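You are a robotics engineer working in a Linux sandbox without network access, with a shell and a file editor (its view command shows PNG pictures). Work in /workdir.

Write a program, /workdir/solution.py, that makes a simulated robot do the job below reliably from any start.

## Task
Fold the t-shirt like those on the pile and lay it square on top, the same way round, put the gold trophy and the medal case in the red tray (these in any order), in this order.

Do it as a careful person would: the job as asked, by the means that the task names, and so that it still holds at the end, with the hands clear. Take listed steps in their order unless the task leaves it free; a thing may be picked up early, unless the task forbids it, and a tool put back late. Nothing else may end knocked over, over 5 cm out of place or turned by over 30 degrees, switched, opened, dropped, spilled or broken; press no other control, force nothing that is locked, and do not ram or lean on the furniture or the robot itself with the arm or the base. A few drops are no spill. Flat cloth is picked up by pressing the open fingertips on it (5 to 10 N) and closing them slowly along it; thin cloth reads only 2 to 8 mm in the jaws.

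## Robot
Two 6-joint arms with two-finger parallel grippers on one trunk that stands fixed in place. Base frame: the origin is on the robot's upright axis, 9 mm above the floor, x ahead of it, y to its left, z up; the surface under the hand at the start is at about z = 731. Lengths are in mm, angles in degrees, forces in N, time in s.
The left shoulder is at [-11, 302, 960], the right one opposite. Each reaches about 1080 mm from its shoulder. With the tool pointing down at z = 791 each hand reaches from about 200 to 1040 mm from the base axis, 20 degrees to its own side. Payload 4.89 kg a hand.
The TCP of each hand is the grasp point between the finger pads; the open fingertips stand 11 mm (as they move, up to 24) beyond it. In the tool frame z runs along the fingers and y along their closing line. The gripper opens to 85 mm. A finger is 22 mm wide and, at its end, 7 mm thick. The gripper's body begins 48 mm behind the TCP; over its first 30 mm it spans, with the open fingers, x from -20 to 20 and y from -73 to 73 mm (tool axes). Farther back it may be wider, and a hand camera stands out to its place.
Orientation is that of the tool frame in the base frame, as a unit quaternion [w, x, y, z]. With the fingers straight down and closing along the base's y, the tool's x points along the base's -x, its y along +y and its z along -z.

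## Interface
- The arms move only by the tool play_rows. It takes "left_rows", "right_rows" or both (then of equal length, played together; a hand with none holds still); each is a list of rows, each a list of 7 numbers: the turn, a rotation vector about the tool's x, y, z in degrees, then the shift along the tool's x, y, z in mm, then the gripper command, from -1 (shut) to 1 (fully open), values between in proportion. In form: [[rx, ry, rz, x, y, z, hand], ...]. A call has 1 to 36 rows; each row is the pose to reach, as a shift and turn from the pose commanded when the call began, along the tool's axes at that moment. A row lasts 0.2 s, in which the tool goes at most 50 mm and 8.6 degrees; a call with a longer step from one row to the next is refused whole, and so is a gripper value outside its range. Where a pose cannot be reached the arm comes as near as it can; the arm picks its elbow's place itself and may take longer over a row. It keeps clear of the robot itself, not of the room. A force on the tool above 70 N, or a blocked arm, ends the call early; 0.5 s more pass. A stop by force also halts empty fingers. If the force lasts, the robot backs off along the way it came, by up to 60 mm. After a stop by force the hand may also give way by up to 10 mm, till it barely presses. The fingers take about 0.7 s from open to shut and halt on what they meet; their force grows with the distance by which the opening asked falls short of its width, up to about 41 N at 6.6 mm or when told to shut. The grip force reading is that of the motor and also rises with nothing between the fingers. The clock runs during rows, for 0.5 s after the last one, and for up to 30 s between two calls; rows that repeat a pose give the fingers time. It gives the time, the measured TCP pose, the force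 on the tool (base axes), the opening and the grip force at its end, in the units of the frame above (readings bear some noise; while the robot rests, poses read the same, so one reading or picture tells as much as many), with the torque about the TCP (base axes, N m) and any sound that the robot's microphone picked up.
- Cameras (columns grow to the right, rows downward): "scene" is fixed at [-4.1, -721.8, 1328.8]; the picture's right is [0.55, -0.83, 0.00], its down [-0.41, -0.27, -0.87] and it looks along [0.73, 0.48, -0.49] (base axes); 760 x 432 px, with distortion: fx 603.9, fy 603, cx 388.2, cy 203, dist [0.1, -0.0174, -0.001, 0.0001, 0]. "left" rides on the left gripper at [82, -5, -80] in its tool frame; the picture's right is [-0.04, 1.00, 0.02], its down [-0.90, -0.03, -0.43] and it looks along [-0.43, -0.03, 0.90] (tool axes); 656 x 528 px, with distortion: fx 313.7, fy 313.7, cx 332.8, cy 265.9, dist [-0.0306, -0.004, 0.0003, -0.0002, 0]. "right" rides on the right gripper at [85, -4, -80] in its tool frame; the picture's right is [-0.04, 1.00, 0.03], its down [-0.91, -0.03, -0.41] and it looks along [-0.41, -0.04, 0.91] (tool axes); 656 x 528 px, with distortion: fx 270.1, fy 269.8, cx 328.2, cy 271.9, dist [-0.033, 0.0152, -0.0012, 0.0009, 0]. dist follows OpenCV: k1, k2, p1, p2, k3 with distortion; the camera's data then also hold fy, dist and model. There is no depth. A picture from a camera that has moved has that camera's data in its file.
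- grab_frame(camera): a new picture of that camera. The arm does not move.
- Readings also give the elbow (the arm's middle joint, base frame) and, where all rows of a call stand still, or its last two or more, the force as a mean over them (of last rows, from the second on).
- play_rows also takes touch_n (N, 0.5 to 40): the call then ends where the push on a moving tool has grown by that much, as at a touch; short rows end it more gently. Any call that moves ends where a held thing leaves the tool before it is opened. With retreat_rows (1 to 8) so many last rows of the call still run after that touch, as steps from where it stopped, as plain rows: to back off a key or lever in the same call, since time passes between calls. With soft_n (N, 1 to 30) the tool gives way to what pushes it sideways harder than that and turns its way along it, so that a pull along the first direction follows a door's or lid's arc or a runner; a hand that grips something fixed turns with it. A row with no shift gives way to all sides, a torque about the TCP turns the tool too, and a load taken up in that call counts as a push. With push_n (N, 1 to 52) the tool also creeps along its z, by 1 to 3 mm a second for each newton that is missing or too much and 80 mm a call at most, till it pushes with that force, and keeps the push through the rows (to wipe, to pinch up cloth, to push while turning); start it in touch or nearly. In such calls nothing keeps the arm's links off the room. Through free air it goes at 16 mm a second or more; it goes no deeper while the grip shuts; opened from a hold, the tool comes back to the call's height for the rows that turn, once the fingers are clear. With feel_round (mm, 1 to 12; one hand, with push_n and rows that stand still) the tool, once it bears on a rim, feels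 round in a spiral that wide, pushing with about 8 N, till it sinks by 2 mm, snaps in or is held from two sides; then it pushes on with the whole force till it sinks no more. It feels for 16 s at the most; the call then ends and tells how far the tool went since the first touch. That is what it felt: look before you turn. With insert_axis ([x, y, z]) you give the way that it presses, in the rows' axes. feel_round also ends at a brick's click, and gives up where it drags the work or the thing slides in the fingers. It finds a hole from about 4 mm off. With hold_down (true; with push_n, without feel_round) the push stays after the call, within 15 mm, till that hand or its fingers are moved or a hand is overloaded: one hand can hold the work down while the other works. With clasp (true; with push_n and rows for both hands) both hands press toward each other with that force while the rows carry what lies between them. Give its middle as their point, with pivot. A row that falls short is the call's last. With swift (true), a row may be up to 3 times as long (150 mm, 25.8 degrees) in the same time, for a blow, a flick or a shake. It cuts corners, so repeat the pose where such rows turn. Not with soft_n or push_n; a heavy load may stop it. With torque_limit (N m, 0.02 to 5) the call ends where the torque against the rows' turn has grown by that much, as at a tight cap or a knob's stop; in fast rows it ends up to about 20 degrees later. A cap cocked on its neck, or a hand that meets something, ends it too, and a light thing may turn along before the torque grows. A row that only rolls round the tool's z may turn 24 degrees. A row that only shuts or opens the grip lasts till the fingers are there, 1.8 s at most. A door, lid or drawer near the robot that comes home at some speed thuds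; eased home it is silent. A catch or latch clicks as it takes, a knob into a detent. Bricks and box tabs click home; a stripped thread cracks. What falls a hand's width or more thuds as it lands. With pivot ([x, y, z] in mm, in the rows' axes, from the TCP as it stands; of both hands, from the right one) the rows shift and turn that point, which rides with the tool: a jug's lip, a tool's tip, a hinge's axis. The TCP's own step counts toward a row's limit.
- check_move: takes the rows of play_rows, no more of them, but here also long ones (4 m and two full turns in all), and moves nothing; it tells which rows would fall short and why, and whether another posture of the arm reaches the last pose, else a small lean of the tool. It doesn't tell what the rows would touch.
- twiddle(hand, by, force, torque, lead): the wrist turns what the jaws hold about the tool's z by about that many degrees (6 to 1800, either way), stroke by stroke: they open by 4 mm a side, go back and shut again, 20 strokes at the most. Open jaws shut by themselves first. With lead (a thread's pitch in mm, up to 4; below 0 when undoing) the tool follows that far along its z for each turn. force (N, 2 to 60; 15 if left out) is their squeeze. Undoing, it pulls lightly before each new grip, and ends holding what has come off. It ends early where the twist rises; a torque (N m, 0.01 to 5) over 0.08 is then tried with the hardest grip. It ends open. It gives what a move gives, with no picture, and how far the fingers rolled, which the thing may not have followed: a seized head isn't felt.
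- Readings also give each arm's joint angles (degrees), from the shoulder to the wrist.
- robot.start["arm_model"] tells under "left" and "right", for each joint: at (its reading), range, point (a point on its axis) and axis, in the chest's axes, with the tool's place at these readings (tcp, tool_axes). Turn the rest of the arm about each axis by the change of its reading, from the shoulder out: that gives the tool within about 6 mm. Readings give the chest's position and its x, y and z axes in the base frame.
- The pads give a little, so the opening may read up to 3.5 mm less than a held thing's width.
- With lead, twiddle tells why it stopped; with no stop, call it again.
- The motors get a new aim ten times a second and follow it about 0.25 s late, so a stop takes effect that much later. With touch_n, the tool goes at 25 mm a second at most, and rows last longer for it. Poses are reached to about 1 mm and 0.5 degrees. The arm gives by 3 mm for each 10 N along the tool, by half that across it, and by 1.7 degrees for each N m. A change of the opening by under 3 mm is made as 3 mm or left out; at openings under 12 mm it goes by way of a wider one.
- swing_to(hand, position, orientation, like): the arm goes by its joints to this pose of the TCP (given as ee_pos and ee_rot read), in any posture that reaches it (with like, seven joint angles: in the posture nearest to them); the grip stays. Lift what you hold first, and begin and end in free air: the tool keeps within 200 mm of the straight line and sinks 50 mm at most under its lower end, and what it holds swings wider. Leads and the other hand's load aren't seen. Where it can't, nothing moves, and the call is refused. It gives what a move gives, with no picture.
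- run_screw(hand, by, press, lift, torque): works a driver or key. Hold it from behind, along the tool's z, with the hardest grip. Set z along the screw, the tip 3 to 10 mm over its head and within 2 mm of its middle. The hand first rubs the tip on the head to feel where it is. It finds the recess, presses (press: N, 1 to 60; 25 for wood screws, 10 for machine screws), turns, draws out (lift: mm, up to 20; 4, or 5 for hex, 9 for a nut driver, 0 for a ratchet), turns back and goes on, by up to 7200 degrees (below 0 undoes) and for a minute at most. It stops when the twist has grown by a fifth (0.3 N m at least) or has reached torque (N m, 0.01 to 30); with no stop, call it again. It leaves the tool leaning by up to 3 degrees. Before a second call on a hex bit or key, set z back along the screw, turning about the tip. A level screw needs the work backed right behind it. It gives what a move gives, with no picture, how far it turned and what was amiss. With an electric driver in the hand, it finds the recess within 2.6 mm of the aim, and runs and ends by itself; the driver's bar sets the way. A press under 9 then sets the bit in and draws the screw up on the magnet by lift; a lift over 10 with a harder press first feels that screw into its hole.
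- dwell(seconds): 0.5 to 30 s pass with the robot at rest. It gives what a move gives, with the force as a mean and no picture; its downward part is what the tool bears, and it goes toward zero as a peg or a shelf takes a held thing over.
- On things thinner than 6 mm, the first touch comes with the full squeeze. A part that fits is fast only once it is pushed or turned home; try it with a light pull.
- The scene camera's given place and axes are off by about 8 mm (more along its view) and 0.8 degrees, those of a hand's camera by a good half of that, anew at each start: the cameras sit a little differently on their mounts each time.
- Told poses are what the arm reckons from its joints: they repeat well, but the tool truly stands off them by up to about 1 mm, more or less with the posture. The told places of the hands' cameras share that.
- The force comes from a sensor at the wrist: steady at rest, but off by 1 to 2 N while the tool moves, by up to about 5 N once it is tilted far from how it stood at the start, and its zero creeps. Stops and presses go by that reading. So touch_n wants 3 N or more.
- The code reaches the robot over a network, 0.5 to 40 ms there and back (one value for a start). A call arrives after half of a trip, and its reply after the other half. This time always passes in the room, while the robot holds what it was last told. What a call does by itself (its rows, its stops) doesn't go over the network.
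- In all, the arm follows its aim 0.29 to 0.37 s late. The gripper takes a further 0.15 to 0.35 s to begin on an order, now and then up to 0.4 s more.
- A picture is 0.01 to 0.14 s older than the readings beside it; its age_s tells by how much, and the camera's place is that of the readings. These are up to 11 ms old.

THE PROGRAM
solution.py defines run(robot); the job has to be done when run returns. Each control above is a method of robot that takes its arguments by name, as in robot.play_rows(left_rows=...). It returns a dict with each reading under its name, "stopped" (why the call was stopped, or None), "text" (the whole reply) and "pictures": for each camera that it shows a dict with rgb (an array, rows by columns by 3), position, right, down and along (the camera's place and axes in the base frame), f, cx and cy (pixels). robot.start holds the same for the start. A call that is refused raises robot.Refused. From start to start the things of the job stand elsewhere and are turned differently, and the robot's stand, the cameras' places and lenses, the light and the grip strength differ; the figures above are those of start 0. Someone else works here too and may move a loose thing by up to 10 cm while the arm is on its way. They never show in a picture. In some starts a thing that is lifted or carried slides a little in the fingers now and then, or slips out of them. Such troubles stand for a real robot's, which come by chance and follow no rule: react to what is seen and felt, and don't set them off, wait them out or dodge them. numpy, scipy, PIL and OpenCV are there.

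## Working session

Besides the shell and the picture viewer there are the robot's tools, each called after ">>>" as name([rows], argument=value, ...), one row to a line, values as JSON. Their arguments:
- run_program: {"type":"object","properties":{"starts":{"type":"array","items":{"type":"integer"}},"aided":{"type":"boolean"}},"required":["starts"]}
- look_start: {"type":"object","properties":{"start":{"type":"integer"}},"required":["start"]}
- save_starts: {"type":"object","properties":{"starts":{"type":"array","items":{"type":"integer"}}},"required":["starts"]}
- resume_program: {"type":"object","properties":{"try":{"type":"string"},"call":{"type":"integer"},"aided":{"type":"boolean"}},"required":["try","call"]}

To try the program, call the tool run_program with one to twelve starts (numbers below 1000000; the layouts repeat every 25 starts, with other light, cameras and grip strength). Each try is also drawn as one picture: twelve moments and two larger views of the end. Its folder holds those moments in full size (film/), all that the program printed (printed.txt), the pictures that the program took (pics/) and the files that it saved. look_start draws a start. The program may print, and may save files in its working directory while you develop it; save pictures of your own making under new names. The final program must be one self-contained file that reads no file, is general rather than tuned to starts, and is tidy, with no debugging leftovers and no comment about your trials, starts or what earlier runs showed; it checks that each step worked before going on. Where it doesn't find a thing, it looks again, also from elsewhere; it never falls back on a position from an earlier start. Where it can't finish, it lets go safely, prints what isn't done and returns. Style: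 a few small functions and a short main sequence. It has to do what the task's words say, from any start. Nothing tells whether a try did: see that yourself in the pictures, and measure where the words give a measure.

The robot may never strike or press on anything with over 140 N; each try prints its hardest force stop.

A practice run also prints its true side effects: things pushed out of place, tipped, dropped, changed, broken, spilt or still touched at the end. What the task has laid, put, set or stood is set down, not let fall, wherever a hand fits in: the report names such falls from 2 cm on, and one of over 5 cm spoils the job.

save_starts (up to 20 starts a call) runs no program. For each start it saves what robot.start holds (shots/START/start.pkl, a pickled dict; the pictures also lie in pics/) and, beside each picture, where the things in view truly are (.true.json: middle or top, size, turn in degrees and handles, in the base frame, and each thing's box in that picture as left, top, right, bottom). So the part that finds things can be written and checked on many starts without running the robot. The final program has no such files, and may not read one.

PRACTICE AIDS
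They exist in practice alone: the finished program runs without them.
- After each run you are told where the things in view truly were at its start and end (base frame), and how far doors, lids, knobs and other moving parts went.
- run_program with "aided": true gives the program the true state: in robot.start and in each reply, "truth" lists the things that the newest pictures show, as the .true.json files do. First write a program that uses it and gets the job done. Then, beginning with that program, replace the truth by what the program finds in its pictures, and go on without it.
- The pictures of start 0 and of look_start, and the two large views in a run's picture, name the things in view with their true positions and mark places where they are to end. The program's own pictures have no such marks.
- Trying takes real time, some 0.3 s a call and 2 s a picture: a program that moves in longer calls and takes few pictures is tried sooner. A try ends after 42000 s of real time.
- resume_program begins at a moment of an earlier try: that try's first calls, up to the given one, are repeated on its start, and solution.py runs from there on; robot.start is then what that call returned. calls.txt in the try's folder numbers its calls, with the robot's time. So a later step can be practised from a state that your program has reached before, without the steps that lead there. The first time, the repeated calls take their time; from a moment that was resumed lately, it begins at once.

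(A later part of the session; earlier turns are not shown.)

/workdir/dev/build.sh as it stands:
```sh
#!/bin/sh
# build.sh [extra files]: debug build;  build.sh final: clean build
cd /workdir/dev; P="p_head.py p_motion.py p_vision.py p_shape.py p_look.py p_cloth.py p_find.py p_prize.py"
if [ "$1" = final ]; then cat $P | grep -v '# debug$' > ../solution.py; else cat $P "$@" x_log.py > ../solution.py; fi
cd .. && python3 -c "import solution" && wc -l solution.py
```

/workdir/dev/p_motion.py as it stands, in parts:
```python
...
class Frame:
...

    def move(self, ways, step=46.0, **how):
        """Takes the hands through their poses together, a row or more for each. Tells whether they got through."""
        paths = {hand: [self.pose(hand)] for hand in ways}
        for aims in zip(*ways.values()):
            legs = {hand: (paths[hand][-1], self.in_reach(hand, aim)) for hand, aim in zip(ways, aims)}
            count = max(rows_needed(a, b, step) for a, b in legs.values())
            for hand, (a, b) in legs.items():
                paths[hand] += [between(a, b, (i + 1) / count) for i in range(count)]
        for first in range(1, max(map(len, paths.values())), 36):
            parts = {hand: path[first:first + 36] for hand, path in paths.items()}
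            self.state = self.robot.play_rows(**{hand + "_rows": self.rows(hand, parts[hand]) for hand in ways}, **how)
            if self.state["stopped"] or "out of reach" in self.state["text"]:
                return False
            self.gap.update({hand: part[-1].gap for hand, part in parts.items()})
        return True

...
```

```bash
cd /workdir/dev && python3 - <<'E'
old=open('../runs/008_start0/solution.py').read()
a=old.index('    def moved(self'); b=old.index('    def move(self, ways')
mid=old[a:b]
new='''def rows_needed(a, b, step):
    way = max(np.linalg.norm(tcp(a) - tcp(b)), np.linalg.norm(a.tip - b.tip))
    return 1 + int(max(way / step, np.degrees((a.rot.inv() * b.rot).magnitude()) / 8))


def turned_near(angle, wanted, period):
    """The angle plus so many periods that it comes nearest to the wanted one."""
    return angle + period * round((wanted - angle) / period)


class Rig:'''
mid=mid.replace('class Rig:',new)
s=open('p_motion.py').read()
i=s.index('    def move(self, ways')
open('p_motion.py','w').write(s[:i]+mid+s[i:])
E
sed -n 1,40p p_motion.py | head -30; tail -n +95 p_vision.py; cat p_shape.py p_look.py
```

```text
# ---------------------------------------------------------------- moving

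class Trouble(Exception):
    """A step that could not be done."""


Pose = namedtuple("Pose", "tip rot gap")    # the shut fingertips' place, the tool's turn, the opening


class Frame:
    """A level frame: an origin in the base frame and a turn about the upright."""

    def __init__(self, origin, yaw):
        self.origin, self.yaw = np.array(origin, float), yaw
        self.turn = Rot.from_euler("z", yaw, degrees=True)

    def point(self, x, y, z=0.0):
        return self.origin + self.turn.apply([x, y, z])

    def local(self, points):
        return (np.asarray(points)[..., :2] - self.origin[:2]) @ self.turn.as_matrix()[:2, :2]

    def moved(self, x, y, yaw=0.0, z=0.0):
        return Frame(self.point(x, y, z), self.yaw + yaw)

    def pose(self, x, y, z, gap, yaw=0.0, lean=(0.0, 0.0)):
        """Fingers down at this point; the wrist leans toward the level vector lean, in degrees."""
        tilt = Rot.from_rotvec([-lean[1], lean[0], 0], degrees=True)
        return Pose(self.point(x, y, z), self.turn * tilt * Rot.from_euler("yz", [180, yaw], degrees=True), gap)

def calibrate(views, z):
    """The cameras' mounting errors that make all views of an outline at the height z agree."""
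    def misfit(v, slack):
        fixes = dict(zip(HANDS, v.reshape(2, 6)))
        lines = [to_plane(remounted(pic, fixes[hand]), outline, z) for hand, pic, outline in views]
        gaps = np.concatenate([off_line(line[keep][::4], lines[0]) for line, keep in zip(lines[1:], clear[1:])])
        return np.r_[0.5 * gaps / np.sqrt(1 + (gaps / slack) ** 2), v / ([3, 3, 6, 0.3, 0.3, 0.3] * 2)]

    clear = [in_clear_view(pic, outline) for _, pic, outline in views]
    v = np.zeros(12)
    for slack in (10, 3, 1.2):
        v = least_squares(misfit, v, args=(slack,), x_scale="jac", max_nfev=15).x
    return dict(zip(HANDS, v.reshape(2, 6)))


def in_clear_view(pic, pixels):
    """Which pixels lie neither at the picture's rim nor at something black, such as a finger."""
    black = cv2.blur(pic["rgb"].max(2), (3, 3)) < 0.4 * np.percentile(pic["rgb"], 85)
    black = cv2.erode(np.uint8(black & (cloth_mask(pic)[::2, ::2] == 0)), np.ones((3, 3), np.uint8))
    black[[0, -1]] = black[:, [0, -1]] = 1
    column, row = np.clip(pixels, 0, np.array(black.shape[::-1]) - 1).astype(int).T
    return cv2.dilate(black, np.ones((11, 11), np.uint8))[row, column] == 0

# ---------------------------------------------------------------- the shirt's shape

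def dense(corners, spacing=3.0):
    """Evenly spaced points along a closed line."""
    ring = np.r_[corners, corners[:1]]
    run = np.r_[0, np.cumsum(np.hypot(*np.diff(ring, axis=0).T))]
    return np.stack([np.interp(np.arange(0, run[-1], spacing), run, c) for c in ring.T], 1)


SHIRT = dense(np.r_[HALF_SHIRT, HALF_SHIRT[-2:0:-1] * [1, -1]], 6.0)


def fit_pattern(pattern, outline, guesses):
    """The frame that lays most of the pattern on the outline, and the share of it that then does."""
    tree = cKDTree(dense(outline, 1.0))

    def misses(v):
        return tree.query(v[:2] + pattern @ Frame([0, 0, 0], v[2]).turn.as_matrix()[:2, :2].T)[0]

    def settle(guess):
        v = np.r_[guess.origin[:2], guess.yaw]
        for slack in (20, 6, 3):
            v = least_squares(misses, v, loss="cauchy", f_scale=slack, x_scale=[1, 1, 0.3], max_nfev=20).x
        return v

    v = max(map(settle, guesses), key=lambda v: np.mean(misses(v) < 5))
    return Frame([*v[:2], guesses[0].origin[2]], v[2]), np.mean(misses(v) < 5)


def fit_box(outline, z):
    """The middle frame and the half sizes of a roughly oblong outline; x is the axis that points ahead."""
    points = dense(outline)
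    chords = np.roll(points, -12, 0) - points
    angles = np.degrees(np.arctan2(chords[:, 1], chords[:, 0]))
    yaw = np.degrees(np.angle(np.exp(4j * np.radians(angles)).sum())) / 4
    for slack in (12, 8, 8):
        off = (angles - yaw + 45) % 90 - 45
        yaw += np.average(off, weights=np.exp(-(off / slack) ** 2))
    frame = Frame([*points.mean(0), z], yaw)
    x, y = frame.local(points).T
    sides = y[abs(x) < 0.35 * np.ptp(x)]
    left, right = np.median(sides[sides > 0]), np.median(sides[sides < 0])
    return frame.moved((x.max() + x.min()) / 2, (left + right) / 2), np.array([np.ptp(x), left - right]) / 2

# ---------------------------------------------------------------- looking round

Sight = namedtuple("Sight", "frame half outline", defaults=[None])    # a thing's middle, half sizes and outline


def viewpoint(frame, height, slant=8.0):
    """The pose in which the hand's camera has a free view of the frame's origin, so many degrees off upright."""
    back = (height + 114) * np.tan(np.radians(slant)) - 70
    return frame.pose(-back, 0, height, OPEN, 0, (max(16 - slant, 0), 0))


def aside(hand, spot):
    """Where the other hand waits while this one works at the spot."""
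    other, side = ("right", -1) if hand == "left" else ("left", 1)
    return {other: Frame([520, side * max(400, side * spot.origin[1] + 380), TABLE], 0).pose(0, 0, 260, OPEN)}


def search(rig, hand, name, finder, spot, height, slant=8.0):
    """Looks at the spot, and from elsewhere if need be, till finder has its thing in the middle of the view."""
    detours = [(0, 0, 50), (0, 0, -50), (-130, 0, 0), (0, 170, 30), (0, -170, -30), (70, 0, 0), (0, 0, 90)]
    aim, seen = spot, None
    for _ in range(11):
        rig.travel({hand: viewpoint(aim, height, slant), **aside(hand, aim)})
        found = finder(rig.picture(hand), aim)
        seen = found or seen
        if found and np.hypot(*aim.local(found.frame.origin)) > 0.17 * height:
            aim = spot = Frame([*found.frame.origin[:2], spot.origin[2]], np.clip(aim.yaw, -50, 50))
        elif not found and detours:
            x, y, yaw = detours.pop(0)
            aim = Frame(spot.origin + [x, y, 0], yaw)
        else:
            break
    if not seen:
        raise Trouble(f"the {name} can't be found")
    return seen


def find_cloth(pic, spot):
    """The green patch at the spot, whose height is taken for that of its outline."""
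    pixels = nearest_outline(pic, spot.origin)
    if pixels is not None:
        outline = to_plane(pic, pixels, spot.origin[2])
        return Sight(*fit_box(outline, spot.origin[2]), outline)


def see_shirt(rig, spot, thickness=CLOTH, height=400):
    """The shirt on the board; its frame lies in the board's top."""
    sight = search(rig, "left", "t-shirt", find_cloth, spot.moved(0, 0, z=thickness), height)
    return sight._replace(frame=sight.frame.moved(0, 0, z=-thickness))


def survey(rig):
    """Finds the shirt, feels the board's height through it and trues the hands' cameras on its outline."""
    spot = see_shirt(rig, Frame([*rig.pose("left").tip[:2], TABLE], 0)).frame
    views = []
    for hand, x, y, yaw, height in (("left", 0, 0, 0, 416), ("left", 0, 0, -80, 376), ("left", -50, 120, 60, 266),
                                    ("right", -40, -60, 60, 356), ("right", -60, -200, -10, 296)):
        rig.travel({hand: viewpoint(spot.moved(x, y, yaw), height), **aside(hand, spot)})
        pic = rig.picture(hand)
        views.append((hand, pic, nearest_outline(pic, spot.origin)))
    rig.travel({"right": spot.pose(-60, 0, 30, 42)})
    rig.press(["right"], 3)
    height = rig.pose("right").tip[2] - 0.5
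    rig.lift(["right"], 60)
    rig.fix = calibrate([view for view in views if view[2] is not None], height + CLOTH)
    return Frame([*spot.origin[:2], height], spot.yaw)
```

```bash
cd /workdir/dev && cat p_cloth.py
```

```text
# ---------------------------------------------------------------- handling cloth

Grip = namedtuple("Grip", "frame yaw")    # where the inner finger goes, x toward the cloth's edge; the tool's turn


def edge_grips(edge):
    """Grips for both hands on the corners of an edge that runs across, with the cameras outward."""
    left = np.sign(np.cos(np.radians(edge.yaw)))
    return {hand: Grip(edge.moved(0, 72 * side), -90 * side) for hand, side in zip(HANDS, (left, -left))}


def pinch(rig, grips, gap, z, thinnest=1.0):
    """Gathers the cloth toward the inner fingers. Tells whether all hands hold it, and lets go if not."""
    ready = {hand: rig.in_reach(hand, grip.frame.pose(gap / 2, 0, z, gap, grip.yaw), level=True)
             for hand, grip in grips.items()}
    if not rig.travel({hand: raised(pose, 20) for hand, pose in ready.items()}):
        raise Trouble("the hands can't get at the t-shirt")
    rig.move({hand: [pose] for hand, pose in ready.items()}, step=8)
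    rig.press(grips, 6)
    rig.move({hand: [Pose(rig.pose(hand).tip - grips[hand].frame.turn.apply([shut * gap / 2, 0, 0]), pose.rot,
                          gap * (1 - shut)) for shut in np.minimum(np.arange(9) / 6, 1)]
              for hand, pose in ready.items()}, push_n=6)
    if min(map(rig.opening, grips)) >= thinnest:
        return True
    rig.move({hand: [raised(pose, 3)] * 4 + [raised(pose, 60)] for hand, pose in ready.items()})
    return False


def let_go(frame, yaw, lean, sweep):
    """Poses that open the fingers at the frame and raise them, sweeping the loose edge out along -x."""
    steps = [(0, 3)] * 3 + [(0.4, 8), (0.7, 19), (0.95, 43), (1, 83)]
    return [frame.pose(-sweep * share, 0, z, 22, yaw, (lean, 0)) for share, z in steps]


def fold_over(rig, grips, spans, z, rows):
    """Takes the held edge over in an arch, each hand by its span, and lets go of it at the height z."""
    def arch(grip, span):
        way = [grip.frame.pose(-span * (0.375 * (1 - np.cos(np.pi * u)) + 0.25 * u), 0,
                               0.35 * span * np.sin(np.pi * u) + 2 + (z - 2) * u, 0, grip.yaw, (-35 * u, 0))
               for u in np.arange(1, rows + 1) / rows]
        return way + let_go(grip.frame.moved(-span, 0, z=z), grip.yaw, -35, 32)
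    follow_through(rig, {hand: arch(grip, spans[hand]) for hand, grip in grips.items()})


def follow_through(rig, ways):
    """Plays the ways to their end; after a stop, it goes on from a little further along."""
    hand = next(iter(ways))
    while ways[hand] and not rig.move(ways):
        reached = np.argmin([np.linalg.norm(pose.tip - rig.pose(hand).tip) for pose in ways[hand]])
        ways = {name: way[reached + 2:] for name, way in ways.items()}


def slide(rig, hand, start, shift, turn, gap, z, force):
    """Presses the fingers on the cloth at the frame start, and shifts and turns it on what it lies on."""
    if not rig.travel({hand: start.pose(0, 0, z, gap), **aside(hand, start)}):
        raise Trouble("the hand can't get at the t-shirt")
    rig.press([hand], force)
    tip = rig.pose(hand).tip
    way = [Frame(tip + np.r_[shift[:2], 0] * u, start.yaw + turn * u).pose(0, 0, 0, gap) for u in (0.5, 1)]
    rig.move({hand: way}, step=12, push_n=force)
    rig.lift([hand], 60)

# ---------------------------------------------------------------- folding the shirt


def brush(rig, shirt, point, heading, length):
    """Skims the shut fingers over the shirt and out past this point of it, which turns a flap back."""
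    hand = "left" if point[1] > -70 else "right"
    line = shirt.moved(*point, heading)
    yaw = turned_near(90, (-30 if hand == "left" else 20) - heading, 180)
    if rig.travel({hand: line.pose(-length, 0, 25, 3, yaw), **aside(hand, line)}):
        rig.move({hand: [line.pose(-length, 0, 7, 3, yaw)]}, step=6)
        rig.move({hand: [line.pose(15, 0, 6, 3, yaw), line.pose(20, 0, 40, 3, yaw)]}, step=25)


def pull_sleeve(rig, shirt, outline, side):
    """Slides a sleeve that lies flat but out of place to where it belongs. Tells whether there was one."""
    guesses = [shirt.moved(32, 169 * side, turn * side).moved(-32, -169 * side) for turn in (-20, 0, 20, 40)]
    sleeve, fit = fit_pattern(SHIRT[SHIRT[:, 1] * side > 180], outline, guesses)
    start, end = sleeve.moved(95, 208 * side), shirt.moved(95, 208 * side)
    shift = end.origin - start.origin
    if fit < 0.8 or np.linalg.norm(shift) < 10:
        return False
    start = Frame(start.origin, turned_near(start.yaw + 90, -90 * side, 180))
    slide(rig, "left" if side > 0 else "right", start, shift * (1 + 8 / np.linalg.norm(shift)),
          shirt.yaw - sleeve.yaw, 50, 12, 3.5)
    return True


def spread(rig, shirt):
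    """Smooths the shirt out till it fills the pattern. Gives its frame and outline."""
    brushed = []
    for attempts_left in range(6, -1, -1):
        sight = see_shirt(rig, shirt)
        guesses = [shirt] + [sight.frame.moved(x, 0, yaw) for x, yaw in ((0, -10), (0, 10), (45, 0), (-45, 0))]
        shirt, _ = fit_pattern(SHIRT, sight.outline, guesses)
        outline = shirt.local(sight.outline)
        bare = np.array([-depth_in(outline, point) for point in SHIRT])
        worst = SHIRT[bare.argmax()]
        print('spread', shirt.origin, shirt.yaw, _, worst, bare.max())  # debug
        if bare.max() < 13 or not attempts_left:
            break
        if any(pull_sleeve(rig, shirt, sight.outline, side) for side in (1, -1)):
            continue
        if any(np.hypot(*(worst - point)) < 60 and bare.max() > 0.85 * depth for point, depth in brushed):
            break
        near = SHIRT[(np.hypot(*(SHIRT - worst).T) < 120) & (bare > bare.max() / 2)]
        outward = (near - outline[cKDTree(outline).query(near)[1]]).sum(0)
        brush(rig, shirt, worst, np.degrees(np.arctan2(outward[1], outward[0])), max(2 * bare.max() + 30, 110))
        brushed.append((worst, bare.max()))
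    if bare.max() > 90:
        raise Trouble("the t-shirt won't lie flat")
    return shirt, sight.outline


def fold_side(rig, shirt, outline, side, crease):
    """Folds the sleeve and the flank in along the crease, and again whatever then still sticks out."""
    x, y = shirt.local(outline).T
    holds = {"left": (113, 180), "right": (x[y * side > 135].min() + 24, 139)}
    for _ in range(4):
        grips = {hand: Grip(shirt.moved(x, y * side, 90 * side), -90 * side) for hand, (x, y) in holds.items()}
        held = pinch(rig, grips, 42, 6)
        if held:
            fold_over(rig, grips, {hand: 2 * (y - crease) - 4 for hand, (_, y) in holds.items()}, 14, 14)
        outline = see_shirt(rig, shirt).outline
        shirt, _ = fit_pattern(SHIRT[(abs(SHIRT[:, 1]) < 55) | (SHIRT[:, 1] * side < 0) & (side < 0)], outline, [shirt])
        points = shirt.local(outline) * [1, side]
        out = points[points[:, 1] > crease + 35]
        print('side', side, held, shirt.origin, shirt.yaw, _, points[:, 1].max())  # debug
        if not len(out):
            return shirt, outline
        if held:
            zones = {"left": out[out[:, 0] > 0], "right": out[out[:, 0] < -170]}
            tips = {hand: zone[zone[:, 1] > zone[:, 1].max() - 25] for hand, zone in zones.items() if len(zone)}
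            holds = {hand: (tip[:, 0].mean(), tip[:, 1].max() - 28) for hand, tip in (tips or {"left": out}).items()}
    raise Trouble("a side of the t-shirt won't stay folded")


def fold_in_half(rig, shirt):
    """Lays the collar end over on the hem, which brings the chest on top."""
    for _ in range(3):
        strip, half, _ = see_shirt(rig, shirt, 6)
        print('strip', strip.origin, strip.yaw, 2 * half)  # debug
        grips = edge_grips(strip.moved(half[0] - 48, 0))
        if pinch(rig, grips, 50, 10):
            fold_over(rig, grips, dict.fromkeys(HANDS, 2 * half[0] - 80), 22, 18)
            return strip.moved(-half[0] / 2, 0)
    raise Trouble("the collar end can't be picked up")


def see_pack(rig, spot, pile):
    """The folded shirt on the board, checked against the size of those on the pile."""
    pack = see_shirt(rig, spot, 12, 280)
    print('pack', pack.frame.origin, pack.frame.yaw, 2 * pack.half)  # debug
    if max(abs(pack.half - pile.half)) > 25:
        raise Trouble("the t-shirt hasn't come out at the size of those on the pile")
    return pack


def turn_round(rig, spot, pile):
    """Turns the folded shirt on the board till its collar points ahead, where both hands get at its fold."""
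    pack = see_pack(rig, spot, pile).frame
    end = pack.moved(max(20, 470 - pack.origin[0]), 0)
    slide(rig, "left", pack.moved(0, 0, 90), end.origin - pack.origin, -183, OPEN, 20, 6)
    return end


def see_pile(rig, spot):
    pile = search(rig, "right", "pile", find_cloth, spot, 240)
    print('pile', pile.frame.origin, pile.frame.yaw, 2 * pile.half)  # debug
    return pile


def carry(grip, start, end, length):
    """A hand's way with the fold: up till the shirt hangs, across, and down so that it lies from far to near."""
    y, hang = start.local(grip.frame.origin)[1], length + 12
    way = [start.pose(-0.6 * length * (1 - np.cos(a)), y, hang * np.sin(a), 0, grip.yaw)
           for a in np.pi / 2 * (np.arange(1, 11) / 10) ** 1.3]
    here, there = way[-1], end.pose(-length - 24, y, length - 8, 0, grip.yaw)
    way += [raised(between(here, there, (1 - np.cos(np.pi * u)) / 2), 55 * np.sin(np.pi * u) ** 0.6)
            for u in np.arange(1, 17) / 16]
    way += [end.pose(x - length, y, length - 9, 0, grip.yaw) for x in (-12, 6)]
    lean = np.clip((end.origin[0] - 355) / 4.6, -25, 10)
    for u in np.arange(13) / 12:
        ahead, up = (2 - u - np.sin(np.pi / 2 * u)) / 2, (1 - u + np.cos(np.pi / 2 * u)) / 2
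        way.append(end.pose((30 - length) * ahead, y, 12 + (length - 24) * up, 0, grip.yaw, (lean * u, 0)))
    return way + let_go(end.moved(0, y, z=12), grip.yaw, lean, 0)


def lay_on_pile(rig, spot, pile):
    """Carries the folded shirt to the pile by the corners of its fold, and checks that it lies square on it."""
    for _ in range(4):
        pack, half, _ = see_pack(rig, spot, pile)
        pile = see_pile(rig, pile.frame)
        start, end = pack.moved(30 - half[0], 0, 180), pile.frame.moved(28 - half[0], 0, 180, PILE_TOP)
        grips = edge_grips(start)
        if pinch(rig, grips, 56, 16, thinnest=2.0):
            break
    else:
        raise Trouble("the folded t-shirt can't be picked up")
    follow_through(rig, {hand: carry(grip, start, end, 2 * half[0] - 30) for hand, grip in grips.items()})
    both = pile.frame.local(see_pile(rig, pile.frame.moved(0, 0, z=PILE_TOP + 15)).outline)
    print('end', both.min(0), both.max(0))  # debug
    if (abs(both).max(0) - pile.half).max() > 45:
        raise Trouble("the t-shirt doesn't lie square on the pile")
    return pile


def fold_shirt(rig, board):
    """Folds the shirt and lays it on the pile, whose frame it gives."""
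    pile = see_pile(rig, board.moved(-130, -440, z=PILE_RIM))
    shirt, outline = spread(rig, board)
    for side in (-1, 1):
        shirt, outline = fold_side(rig, shirt, outline, side, np.clip(pile.half[1], 86, 96))
    pack = turn_round(rig, fold_in_half(rig, shirt), pile)
    return lay_on_pile(rig, pack, pile).frame
```

```bash
cd /workdir/dev && cat p_find.py p_prize.py e7.py x_log.py
```

```text
# ---------------------------------------------------------------- finding the prizes and the tray

def find_oblong(pic, spot, colour, height, smallest, largest):
    """The oblong of this colour, height and size that stands near the spot; its frame's x runs along it."""
    mask = cv2.morphologyEx(np.uint8(colour(*cv2.split(balanced(pic)))), cv2.MORPH_OPEN, np.ones((3, 3), np.uint8))
    patches = cv2.findContours(mask, cv2.RETR_EXTERNAL, cv2.CHAIN_APPROX_SIMPLE)[0]
    for patch in sorted((p for p in patches if cv2.contourArea(p) > 250), key=cv2.contourArea, reverse=True):
        foot, top = (cv2.convexHull(np.float32(to_plane(pic, patch, spot.origin[2] + z))) for z in (0, height))
        area, both = cv2.intersectConvexConvex(foot, top)
        if area < 500:
            continue
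        middle, size, yaw = cv2.minAreaRect(both)
        if size[0] < size[1]:
            size, yaw = size[::-1], yaw + 90
        if area > 0.88 * np.prod(size) and np.array_equal(np.clip(size, smallest, largest), size):
            return Sight(Frame([*middle, spot.origin[2]], yaw), np.array(size) / 2)


def find_tray(pic, spot):
    def red(r, g, b):
        return (r > 1.7 * g + 0.03) & (b - g > -0.12 * r)
    return find_oblong(pic, spot, red, 21, (115, 85), (170, 135))


def find_case(pic, spot):
    def navy(r, g, b):
        return (b > 0.69 * (r + g) + 0.01) & (g < 1.6 * r + 0.02)
    return find_oblong(pic, spot, navy, 20, (46, 35), (70, 55))


def find_trophy(pic, spot):
    """The cup as a round patch of deep, glinting gold; its frame's x runs through the handles."""
    r, g, b = top_view(pic, spot.moved(0, 0, z=TROPHY), 220)
    gold = np.float32((b < 0.42 * r - 0.01) & (g > b + 0.1 * r) & (g < 1.15 * r))
    radius = np.hypot(*np.mgrid[-32:33, -32:33])
    disc, ring = (np.float32(area) / area.sum() for area in (radius < 17, abs(radius - 24) < 5))
    glints = cv2.filter2D(g * g, -1, disc) > 1.08 * cv2.filter2D(g, -1, disc) ** 2
    alone = cv2.filter2D(gold, -1, ring) < 0.3
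    _, score, _, (column, row) = cv2.minMaxLoc(cv2.filter2D(gold, -1, disc - ring) * glints * alone)
    if score > 0.58:
        spokes = np.outer(np.exp(1j * np.radians(np.arange(0, 360, 3))), np.arange(22, 27))
        around = np.stack([map_coordinates(c, [row + spokes.imag, column + spokes.real], order=1) for c in (r - b, b)])
        spikes = abs(around - median_filter(around, (1, 15, 1), mode="wrap")).sum((0, 2))
        handles = gaussian_filter1d(spikes, 2, mode="wrap").reshape(2, -1).prod(0).argmax()
        return Sight(spot.moved(column - 220, row - 220, 3 * handles), np.array([19.0, 19.0]))

# ---------------------------------------------------------------- putting the prizes away

# How each is found and from what slant, its height, the fingertips' height on it, and its end of the tray.
Prize = namedtuple("Prize", "name find slant height hold end")
PRIZES = (Prize("gold trophy", find_trophy, 6, TROPHY, 44, -1), Prize("medal case", find_case, 32, 20, 2, 1))


def see_tray(rig, spot):
    """The tray; its frame's x points ahead and its y along the long side."""
    tray, half, _ = search(rig, "right", "red tray", find_tray, spot, 200)
    print('tray', tray.origin, tray.yaw, 2 * half)  # debug
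    return Sight(Frame(tray.origin, turned_near(tray.yaw + 90, 0, 180)), half[::-1])


def has_moved(rig, finder, frame, slack):
    """Whether a glance from where the hand is shows the thing somewhere else."""
    now = finder(rig.picture("right"), frame)
    print('glance', now and frame.local(now.frame.origin))  # debug
    return bool(now) and np.hypot(*frame.local(now.frame.origin)) > slack


def pick_up(rig, prize, sight, yaw):
    """Grips the prize across its width. Gives the pose of the grip, or None if the fingers don't hold it."""
    width = 2 * sight.half[1]
    grip = rig.in_reach("right", Frame(sight.frame.origin, yaw).pose(0, 0, prize.hold + CARRY, min(width + 32, OPEN)))
    grip = raised(grip, -CARRY)
    above = raised(grip, prize.height - prize.hold + 30)
    if not rig.travel({"right": above}) or has_moved(rig, prize.find, sight.frame, 14):
        return None
    if rig.move({"right": [grip]}, step=5, touch_n=4) or rig.pose("right").tip[2] < grip.tip[2] + 6:
        rig.move({"right": [rig.pose("right")._replace(gap=gap) for gap in (width + 20, width + 8, 0, 0, 0)]})
        if 0.6 * width < rig.opening("right") < width + 22:
            return rig.pose("right")
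    rig.move({"right": [rig.pose("right")._replace(gap=grip.gap)] * 3 + [above]}, step=20)
    return None


def set_down(rig, pose):
    """Lowers what the hand holds to the pose or till it stands, lets go and rises clear of it."""
    width = rig.opening("right")
    rig.move({"right": [pose]}, step=2.5, touch_n=4)
    rig.move({"right": [rig.pose("right")._replace(gap=width + more) for more in (4, 10, 18, 18, 18)]})
    rig.lift(["right"], 80)


def carry_to_tray(rig, grip, yaw, place, tray):
    """Carries the held prize just over the tray's rim to the place; if the tray has moved, it puts it back."""
    end = Pose(np.r_[place.origin[:2], grip.tip[2] + 3], Frame([0, 0, 0], place.yaw - yaw).turn * grip.rot, 0)
    entry = end._replace(tip=np.r_[tray.frame.point(0, tray.frame.local(grip.tip)[1] / 2)[:2], end.tip[2]])
    way = [raised(pose, CARRY) for pose in (grip, between(grip, end, 0.6)._replace(tip=entry.tip), end)]
    rig.move({"right": way}, step=20)
    if rig.opening("right") < 15:
        rig.lift(["right"], 80)
    elif has_moved(rig, find_tray, tray.frame, 20):
        rig.move({"right": way[::-1]}, step=20)
        set_down(rig, grip)
    else:
        set_down(rig, end)


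def put_in_tray(rig, prize, spot):
    """Puts the prize in its end of the tray, and tries again till it is seen there. Gives the tray's frame."""
    for _ in range(6):
        tray = see_tray(rig, spot)
        spot = tray.frame
        sight = search(rig, "right", prize.name, prize.find, spot.moved(0, 100), 160, prize.slant)
        print(prize.name, sight.frame.origin, sight.frame.yaw, 2 * sight.half)  # debug
        if all(abs(spot.local(sight.frame.origin)) < tray.half - 18):
            return spot
        place = spot.moved(0, prize.end * (tray.half[1] / 2 - 2), -45 * (1 + prize.end))
        yaw = turned_near(sight.frame.yaw, spot.yaw - 12 * (1 + prize.end), 180)
        grip = pick_up(rig, prize, sight, yaw)
        if grip:
            carry_to_tray(rig, grip, yaw, place, tray)
    raise Trouble(f"the {prize.name} isn't seen in the tray")

# ---------------------------------------------------------------- the job


def stand_clear(rig):
    """Sets down whatever a hand still holds, and takes both hands up and away."""
    for hand in HANDS:
        if rig.gap[hand] == 0 and rig.opening(hand) > 1:
            rig.move({hand: [raised(rig.pose(hand), min(0, TABLE + 20 - rig.pose(hand).tip[2]))]}, step=5, touch_n=4)
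            rig.move({hand: [rig.pose(hand)._replace(gap=rig.opening(hand) + 20)] * 4})
    middle = Frame([0, 0, 0], 0)
    rig.travel({**aside("left", middle), **aside("right", middle)})


def run(robot):
    rig = Rig(robot)
    to_do = ["fold the t-shirt onto the pile"] + [f"put the {prize.name} in the tray" for prize in PRIZES]
    try:
        board = survey(rig)
        spot = fold_shirt(rig, board).moved(220, -80, z=-PILE_RIM)
        to_do.pop(0)
        for prize in PRIZES:
            spot = put_in_tray(rig, prize, spot)
            to_do.pop(0)
    except (Trouble, robot.Refused) as trouble:
        print(f"Stopped, as {trouble}. Not done: {'; '.join(to_do)}.")
    stand_clear(rig)

def run(robot):
    rig = Rig(robot)
    board = survey(rig); print('board', board.origin, board.yaw)
    spot = see_pile(rig, board.moved(-130, -440, z=PILE_RIM)).frame.moved(220, -80, z=-PILE_RIM)
    try:
        spread(rig, board)
    except Trouble as e: print('TROUBLE', e)
    for prize in PRIZES:
        spot = put_in_tray(rig, prize, spot)

class Logged:
    def __init__(s, robot):
        import sys, time
        sys.stdout = open('log.txt', 'w', buffering=1); np.set_printoptions(precision=1, suppress=True, linewidth=200)
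        s.r, s.start, s.Refused, s.n, s.t0, s.time = robot, robot.start, robot.Refused, 0, time.time(), time.time
    def __getattr__(s, name):
        def call(**kw):
            l = getattr(s.r, name)(**kw); s.n += 1
            if name in ('grab_frame', 'check_move'):
                t = [t for t in l.get('truth', []) if t['name'] == 'green t-shirt']
                print(f'#{s.n}', name, kw.get('camera', l['text']), *([t[0]['top_z'], np.array(t[0]['own_corners'], int).tolist()] if t and name == 'grab_frame' else []))
            else:
                odd = [x for x in l['text'].split('\n') if x.split(':')[0].split(' ')[0] not in ('clock', 'chest') and not x.startswith(('left_', 'right_', 'left joints', 'right joints'))]
                print(f"#{s.n} t={l['clock']:.1f}/{s.time()-s.t0:.0f}", *[f'{k}={v}' for k, v in kw.items() if 'rows' not in k],
                      *[f"{h[0]}{np.array(l[h+'_ee_pos'])} F{l[h+'_wrist_force'][2]} o{l[h+'_opening']}" for h in HANDS if h + '_rows' in kw or kw.get('hand') == h], *['!! ' + x for x in odd])
            return l
        return call
_run = run
def run(robot): _run(Logged(robot))
```

```bash
cd /workdir/dev && cat > lint.py <<'E'
import symtable, builtins, sys, ast
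src=open('/workdir/solution.py').read()
top=symtable.symtable(src,'s','exec')
defined={s.get_name() for s in top.get_symbols() if s.is_assigned() or s.is_imported() or s.is_namespace()}
used=set()
def walk(t):
    for s in t.get_symbols():
        if s.is_global() and s.is_referenced():
            used.add(s.get_name())
            if s.get_name() not in defined and not hasattr(builtins,s.get_name()): print('UNDEFINED',s.get_name(),'in',t.get_name())
    for c in t.get_children(): walk(c)
walk(top)
print('unused',defined-used-{'run'})
tree=ast.parse(src)
meths={n.name for c in tree.body if isinstance(c,ast.ClassDef) and c.name=='Rig' for n in c.body if isinstance(n,ast.FunctionDef)}|{'robot','state','gap','fix','base'}
for n in ast.walk(tree):
    if isinstance(n,ast.Attribute) and isinstance(n.value,ast.Name) and n.value.id=='rig' and n.attr not in meths: print('rig.',n.attr,n.lineno)
print('long lines',[i+1 for i,l in enumerate(src.split('\n')) if len(l)>120][:10])
E
sed -i 's/&& wc -l solution.py/\&\& python3 dev\/lint.py \&\& wc -l solution.py/' build.sh; ./build.sh; sed -n 28,92p p_vision.py; cat logs.py
```

```text
unused set()
long lines [776, 778, 779, 780]
784 solution.py
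    return np.c_[flat[:, 0], np.ones(len(flat))] @ camera_axes(pic).T


def to_plane(pic, pixels, z):
    rays = to_rays(pic, pixels)
    reach = (z - pic["position"][2]) / np.minimum(rays[:, 2:], -0.05)
    return (pic["position"] + rays * reach)[:, :2]


def balanced(pic):
    """The picture's colours as shares of those of its palest parts."""
    rgb = cv2.GaussianBlur(pic["rgb"].astype(np.float32), (0, 0), 0.8)
    some = rgb[::4, ::4].reshape(-1, 3)
    return rgb / (some[some.min(1) >= np.percentile(some.min(1), 75)].mean(0) + 1)


def top_view(pic, frame, half):
    """Red, green and blue on the frame's plane, a pixel for a millimetre; columns run along x, rows along y."""
    y, x = np.mgrid[-half:half + 1, -half:half + 1]
    spots = frame.origin + np.stack([x, y, 0 * x], -1) @ frame.turn.as_matrix().T
    return cv2.split(cv2.remap(balanced(pic), np.float32(to_pixels(pic, spots)), None, cv2.INTER_LINEAR))


def cloth_mask(pic):
    """The green cloth, at twice the picture's resolution."""
    r, g, b = cv2.split(cv2.resize(balanced(pic), None, fx=2, fy=2))
    mask = (g - r > 0.17 * g + 0.02) & (g - b > 0.06 * g + 0.01)
    return cv2.morphologyEx(mask.astype(np.uint8), cv2.MORPH_OPEN, np.ones((3, 3), np.uint8))


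def cloth_outlines(pic):
    """The outlines of the larger green patches, in pixels."""
    found = cv2.findContours(cloth_mask(pic), cv2.RETR_EXTERNAL, cv2.CHAIN_APPROX_NONE)[0]
    return [sharpened(pic, gaussian_filter1d(c[:, 0] / 2 - 0.25, 3, axis=0, mode="wrap")[::2])
            for c in found if cv2.contourArea(c) > 6000]


def sharpened(pic, outline):
    """The outline, moved to where the picture's red rises most steeply from the cloth outward."""
    along = np.roll(outline, -2, 0) - np.roll(outline, 2, 0)
    out = along[:, ::-1] * [-1, 1] / (np.hypot(*along.T)[:, None] + 1e-9)
    steps = np.arange(-3, 3.1, 0.5)
    spots = outline[:, None] + out[:, None] * steps[:, None]
    red = map_coordinates(pic["rgb"][..., 0].astype(float), spots.T[::-1], order=1, mode="nearest").T
    rise = np.clip(np.gradient(red, axis=1), 0, None) ** 3 + 1
    return outline + out * gaussian_filter1d(rise @ steps / rise.sum(1), 1, mode="wrap")[:, None]


def depth_in(outline, point):
    """How far the point lies inside the outline; below zero, outside."""
    return cv2.pointPolygonTest(np.float32(outline), (float(point[0]), float(point[1])), True)


def nearest_outline(pic, point):
    """The outline (pixels) of the green patch that lies at this point, or close by."""
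    def depth(outline):
        return depth_in(to_plane(pic, outline, point[2]), point)
    return max((outline for outline in cloth_outlines(pic) if depth(outline) > -150), key=depth, default=None)


def off_line(points, line):
    """The signed distances of points from a closed line that is given as dense points."""
    index = cKDTree(line).query(points)[1]
    along = line[(index + 2) % len(line)] - line[index - 2]
    gap = points - line[index]
#!/usr/bin/env python3
"""logs.py RUN [regex]: the printed lines and anomalies of each start, shortened"""
import sys,re,glob
pat=sys.argv[2] if len(sys.argv)>2 else '.'
for d in sorted(glob.glob(f'/workdir/runs/{sys.argv[1]}'+('' if '_' in sys.argv[1] else '_*')),key=lambda d:int(re.search(r'start(\d+)',d)[1])):
    out=[]
    for l in open(d+'/log.txt'):
        if l[0]=='#':
            odd=[x for x in l.split('!! ')[1:] if 'so far' not in x]
            if odd: out.append('\n   '+l.split()[0]+' '+' / '.join(x.strip().replace(' out of reach, approached as far as the arm can','').replace('; the commanded pose is now the measured one','')[:130] for x in odd)+'\n   ')
        elif re.search(pat,l) or l.startswith(('Stopped','TROUBLE')):
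            l=re.sub(r'-?\d+\.\d*(e[-+]\d+)?',lambda m:('%.2f'%float(m[0]) if 0<float(m[0])<1 and len(m[0])>6 else '%d'%round(float(m[0]))),l.strip())
            out.append(re.sub(r'\s+',' ',l).replace('[ ','[').replace(' ]',']'))
    print('==',d.split('start')[1],'|'.join(out))
```

>>> run_program(starts=[0,1])

```text
start 0: the program ran to its end; ended at 218 s after 114 calls; force stops 0; side effects: none; picture: runs/010_start0/film.png
truly, at the start (base frame, mm): green t-shirt middle [655.0, 11.0, 739.0], its own corners (two of the hem, then the upper outer ends) [[404.0, -124.0, 739.0], [448.0, 206.0, 739.0], [802.0, 235.0, 739.0], [740.0, -252.0, 739.0]], the middle of its top edge [853.0, -13.0, 739.0], 100% lying open; gold trophy middle [611.0, -381.0, 772.0], turned 62.0 degrees; prize tray top [625.0, -500.0, 741.0], turned -98.0 degrees; medal case middle [711.0, -344.0, 748.0], turned -15.0 degrees; red tray middle [625.0, -500.0, 749.0], turned -98.0 degrees; cream folding board middle [649.0, 8.0, 734.0], turned -98.0 degrees; small prize board middle [631.0, -435.0, 734.0], turned -102.0 degrees; folded green t-shirt middle [414.0, -407.0, 768.0], turned -102.0 degrees; orange duster middle [784.0, -584.0, 753.0], its own corners [[803.0, -570.0, 738.0], [849.0, -669.0, 739.0], [844.0, -568.0, 786.0], [688.0, -469.0, 764.0]], 35% lying open; folded green t-shirt middle [424.0, -408.0, 747.0], turned -105.0 degrees; white shirt board middle [420.0, -403.0, 734.0], turned -104.0 degrees; blue dish middle [812.0, -594.0, 745.0], turned -97.0 degrees
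truly, at the end (base frame, mm): green t-shirt middle [410.0, -402.0, 792.0], its own corners (two of the hem, then the upper outer ends) [[522.0, -407.0, 792.0], [504.0, -472.0, 790.0], [388.0, -470.0, 790.0], [422.0, -394.0, 783.0]], the middle of its top edge [512.0, -416.0, 793.0], 27% lying open; gold trophy middle [620.0, -531.0, 776.0], turned -8.0 degrees; prize tray top [625.0, -500.0, 741.0], turned -98.0 degrees; medal case middle [630.0, -466.0, 752.0], turned -8.0 degrees; folded green t-shirt middle [414.0, -407.0, 768.0], turned -102.0 degrees; folded green t-shirt middle [424.0, -408.0, 747.0], turned -105.0 degrees; white shirt board middle [420.0, -403.0, 734.0], turned -104.0 degrees; small prize board middle [631.0, -435.0, 734.0], turned -102.0 degrees; red tray middle [625.0, -500.0, 749.0], turned -98.0 degrees; orange duster middle [784.0, -584.0, 753.0], its own corners [[803.0, -570.0, 738.0], [849.0, -669.0, 739.0], [844.0, -568.0, 786.0], [688.0, -469.0, 764.0]], 35% lying open

start 1: the program ran to its end; ended at 86 s after 62 calls; force stops 8, the hardest at 367 N; side effects: club tee is still touched; picture: runs/010_start1/film.png
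truly, at the start (base frame, mm): green t-shirt middle [578.0, 179.0, 758.0], its own corners (two of the hem, then the upper outer ends) [[354.0, 19.0, 755.0], [350.0, 353.0, 755.0], [724.0, 363.0, 754.0], [704.0, -55.0, 755.0]], the middle of its top edge [720.0, 142.0, 768.0], 93% lying open; gold trophy middle [750.0, -151.0, 786.0], turned -171.0 degrees; prize tray top [701.0, -342.0, 757.0], turned 89.0 degrees; medal case middle [661.0, -183.0, 763.0], turned 96.0 degrees; cream folding board middle [574.0, 193.0, 750.0], turned -88.0 degrees; folded green t-shirt middle [461.0, -276.0, 784.0], turned -87.0 degrees; folded green t-shirt middle [471.0, -273.0, 763.0], turned -89.0 degrees; white shirt board middle [466.0, -271.0, 750.0], turned -88.0 degrees; red tray middle [701.0, -342.0, 764.0], turned 89.0 degrees; small prize board middle [690.0, -270.0, 750.0], turned -90.0 degrees; orange duster middle [867.0, -342.0, 771.0], its own corners [[880.0, -323.0, 754.0], [945.0, -396.0, 757.0], [914.0, -304.0, 794.0], [764.0, -241.0, 777.0]], 32% lying open
truly, at the end (base frame, mm): green t-shirt middle [548.0, -398.0, 844.0], its own corners (two of the hem, then the upper outer ends) [[482.0, -472.0, 840.0], [464.0, -404.0, 831.0], [630.0, -359.0, 767.0], [507.0, -443.0, 757.0]], the middle of its top edge [546.0, -448.0, 789.0], 19% lying open; gold trophy middle [750.0, -151.0, 786.0], turned -171.0 degrees; prize tray top [701.0, -342.0, 757.0], turned 89.0 degrees; medal case middle [661.0, -183.0, 763.0], turned 96.0 degrees; folded green t-shirt middle [461.0, -276.0, 784.0], turned -87.0 degrees; folded green t-shirt middle [471.0, -273.0, 763.0], turned -89.0 degrees; white shirt board middle [466.0, -271.0, 750.0], turned -88.0 degrees;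 red tray middle [701.0, -342.0, 764.0], turned 89.0 degrees; small prize board middle [690.0, -270.0, 750.0], turned -90.0 degrees; cream folding board middle [574.0, 193.0, 750.0], turned -88.0 degrees; orange duster middle [866.0, -348.0, 768.0], its own corners [[900.0, -301.0, 756.0], [956.0, -409.0, 754.0], [901.0, -320.0, 780.0], [768.0, -245.0, 773.0]], 37% lying open
```

View /workdir/runs/010_start0/film.png

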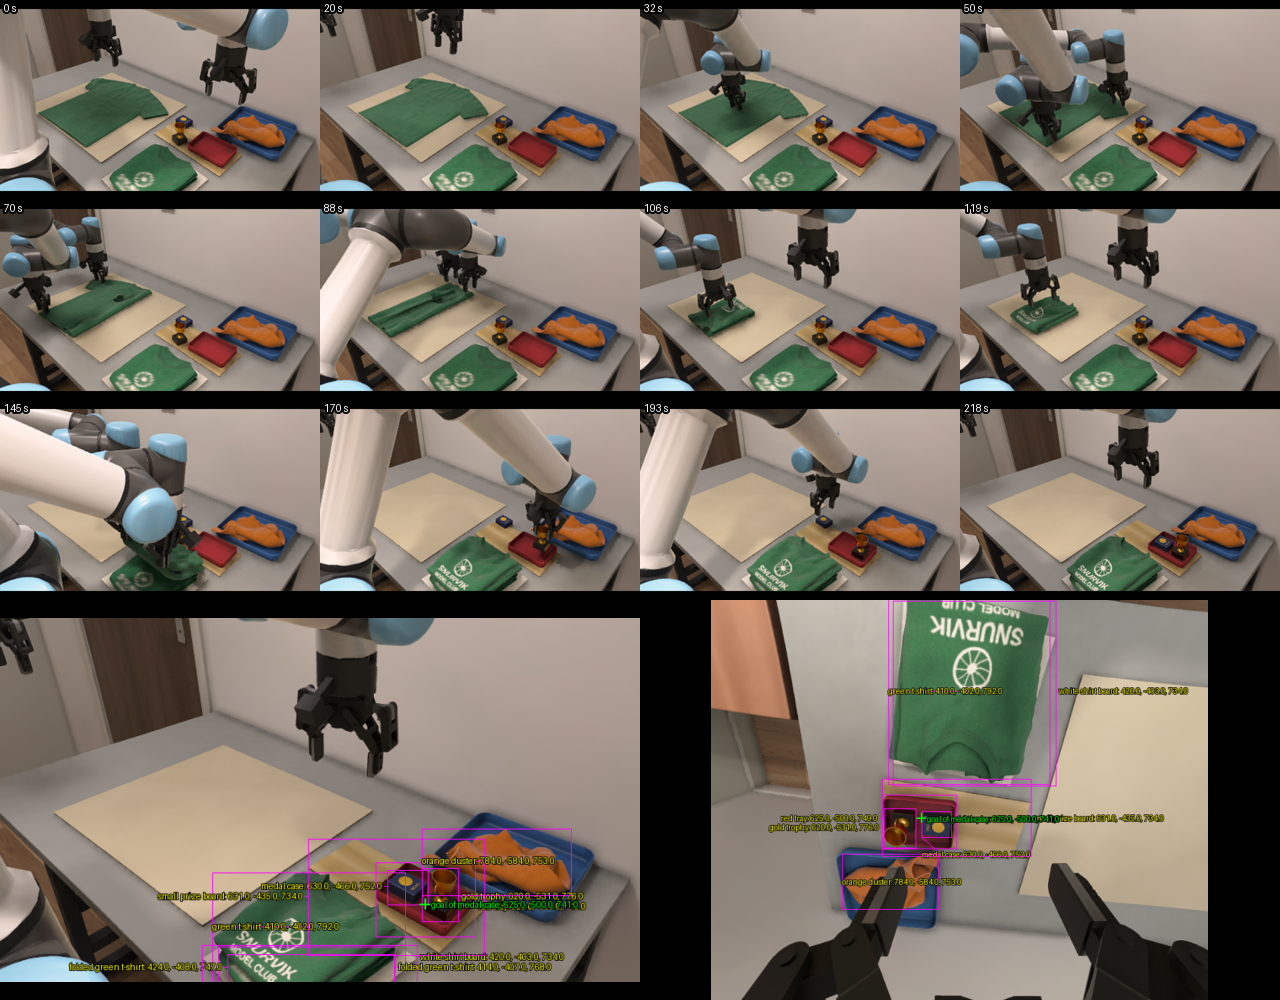

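```bash
cd /workdir && dev/logs.py 010_start0; head -40 runs/010_start1/log.txt | cut -c1-330
```

```text
#1 t=1.9/1 l[ 660.7  118.6 1171.9] F-0.5 o85.1 r[ 520.8 -399.5 1029.9] F-0.4 o85.1
#2 grab_frame left
#3 t=3.7/3 l[ 568.8  187.  1171.3] F-0.4 o85.1 r[ 519.2 -399.7 1028.5] F0.4 o85.1
#4 grab_frame left
#5 t=5.1/5 l[ 567.2  184.3 1184.9] F-0.2 o85.1 r[ 520.1 -400.6 1028.5] F0.0 o85.1
#6 grab_frame left
#7 t=8.3/7 l[ 569.   180.9 1145.3] F0.4 o85.1 r[ 519.9 -400.6 1029.5] F-0.5 o85.1
#8 grab_frame left
#9 t=13.1/11 l[ 527.6  322.4 1034.5] F0.2 o85.1 r[ 520.6 -399.1 1028.5] F-0.4 o85.1
#10 grab_frame left
#11 t=16.8/14 l[ 519.6  565.2 1030.3] F-0.6 o85.1 r[ 529.9  130.8 1126. ] F0.0 o85.1
#12 grab_frame right
#13 t=19.8/17 l[ 520.4  564.7 1029.1] F-0.8 o85.1 r[ 524.6  -17.6 1064.2] F-0.5 o85.1
#14 grab_frame right
#15 t=22.3/19 r[508.5 185.2 799.8] F0.0 o41.9
#16 t=24.2/20 push_n=3 r[508.5 185.5 792.5] F0.0 o41.9
#17 t=26.1/21 push_n=3 r[508.7 185.6 784.7] F-0.3 o41.9
#18 t=28.0/23 push_n=3 r[508.7 185.4 776.7] F0.1 o41.9
#19 t=29.1/29 push_n=3 r[509.2 186.1 777.2] F1.6 o41.6 !! stops so far: 1, the hardest at 139 N !! stopped in row 3 (right hand): the force on the tool passed its limit at 139 N (the readings are from after the stop); the commanded pose is now the measured one
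#20 t=31.1/49 push_n=3 r[509.2 186.1 777.2] F2.5 o41.9 !! stops so far: 1, the hardest at 139 N
#21 t=32.5/62 r[508.9 185.9 835.4] F-1.1 o41.6 !! stops so far: 1, the hardest at 139 N
#22 t=37.3/104 l[ 519.6  400.2 1028.5] F-0.6 o85.1 r[ 462.1 -254.6 1046.7] F-1.3 o84.8 !! stops so far: 1, the hardest at 139 N
#23 grab_frame right
#24 t=39.1/119 l[ 520.7  400.  1028.9] F-0.4 o85.1 r[ 581.4 -247.2 1046.9] F-0.9 o84.8 !! stops so far: 1, the hardest at 139 N
#25 grab_frame right
#26 t=40.7/134 l[ 519.8  399.4 1028.8] F-0.1 o85.1 r[ 642.1 -244.5 1048. ] F-0.7 o84.8 !! stops so far: 1, the hardest at 139 N
#27 grab_frame right
#28 t=42.3/148 l[ 520.2  401.  1029.7] F0.5 o85.1 r[ 699.  -282.  1047.5] F-0.9 o85.1 !! stops so far: 1, the hardest at 139 N
#29 grab_frame right
#30 t=44.0/166 l[ 519.5  399.7 1028.7] F-0.4 o85.1 r[ 826.3 -312.9 1047.7] F-0.3 o85.1 !! stops so far: 1, the hardest at 139 N
#31 grab_frame right
#32 t=45.9/185 l[ 520.4  399.8 1028.8] F-0.4 o85.1 r[ 937.4 -324.7 1049. ] F-0.5 o87.1 !! stops so far: 1, the hardest at 139 N
#33 grab_frame right
#34 t=48.1/207 l[ 522.8  398.6 1028.8] F0.4 o85.1 r[1006.4 -319.4 1105.2] F-2.8 o87.7 !! right hand out of reach, approached as far as the arm can: row 3 (row 3: joint 3 at its end (1 is at the shoulder); short by 26.0 mm and 3.0 degrees) !! stops so far: 2, the hardest at 169 N !! stopped in row 4 (right hand): the force on the
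#35 t=48.7/215 r[1002.2 -310.4 1086.9] F-6.3 o88.0 !! stops so far: 3, the hardest at 367 N !! stopped in row 1 (right hand): the force on the tool passed its limit at 367 N (the readings are from after the stop); the commanded pose is now the measured one
#36 t=49.3/221 l[ 517.8  400.1 1035.2] F1.2 o85.1 !! stops so far: 4, the hardest at 367 N !! stopped in row 1 (right hand): the force on the tool passed its limit at 338 N (the readings are from after the stop); the commanded pose is now the measured one
#37 t=50.8/236 r[1007.4 -311.3 1076.3] F-0.4 o88.0 !! right hand out of reach, approached as far as the arm can: row 2 (row 2: joint 3 at its end (1 is at the shoulder); short by 11.0 mm and 0.0 degrees) !! stops so far: 5, the hardest at 367 N !! stopped in row 3 (right hand): the force on the tool passed its limit at 84 N (the
#38 t=52.1/249 l[ 519.9  400.  1028.8] F0.0 o85.1 !! stops so far: 5, the hardest at 367 N
#39 grab_frame right
#40 t=53.8/266 l[ 519.7  399.9 1029. ] F-0.4 o85.1 r[1007.1 -309.3 1073.7] F-0.2 o88.0 !! right hand out of reach, approached as far as the arm can: row 2 (row 2: joint 3 at its end (1 is at the shoulder); short by 22.0 mm and 0.0 degrees) !! stops so far: 6, the hardest at 367 N !! stopped in row 2 (right hand): the force on thbash: dev/logs.py: Permission denied
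```

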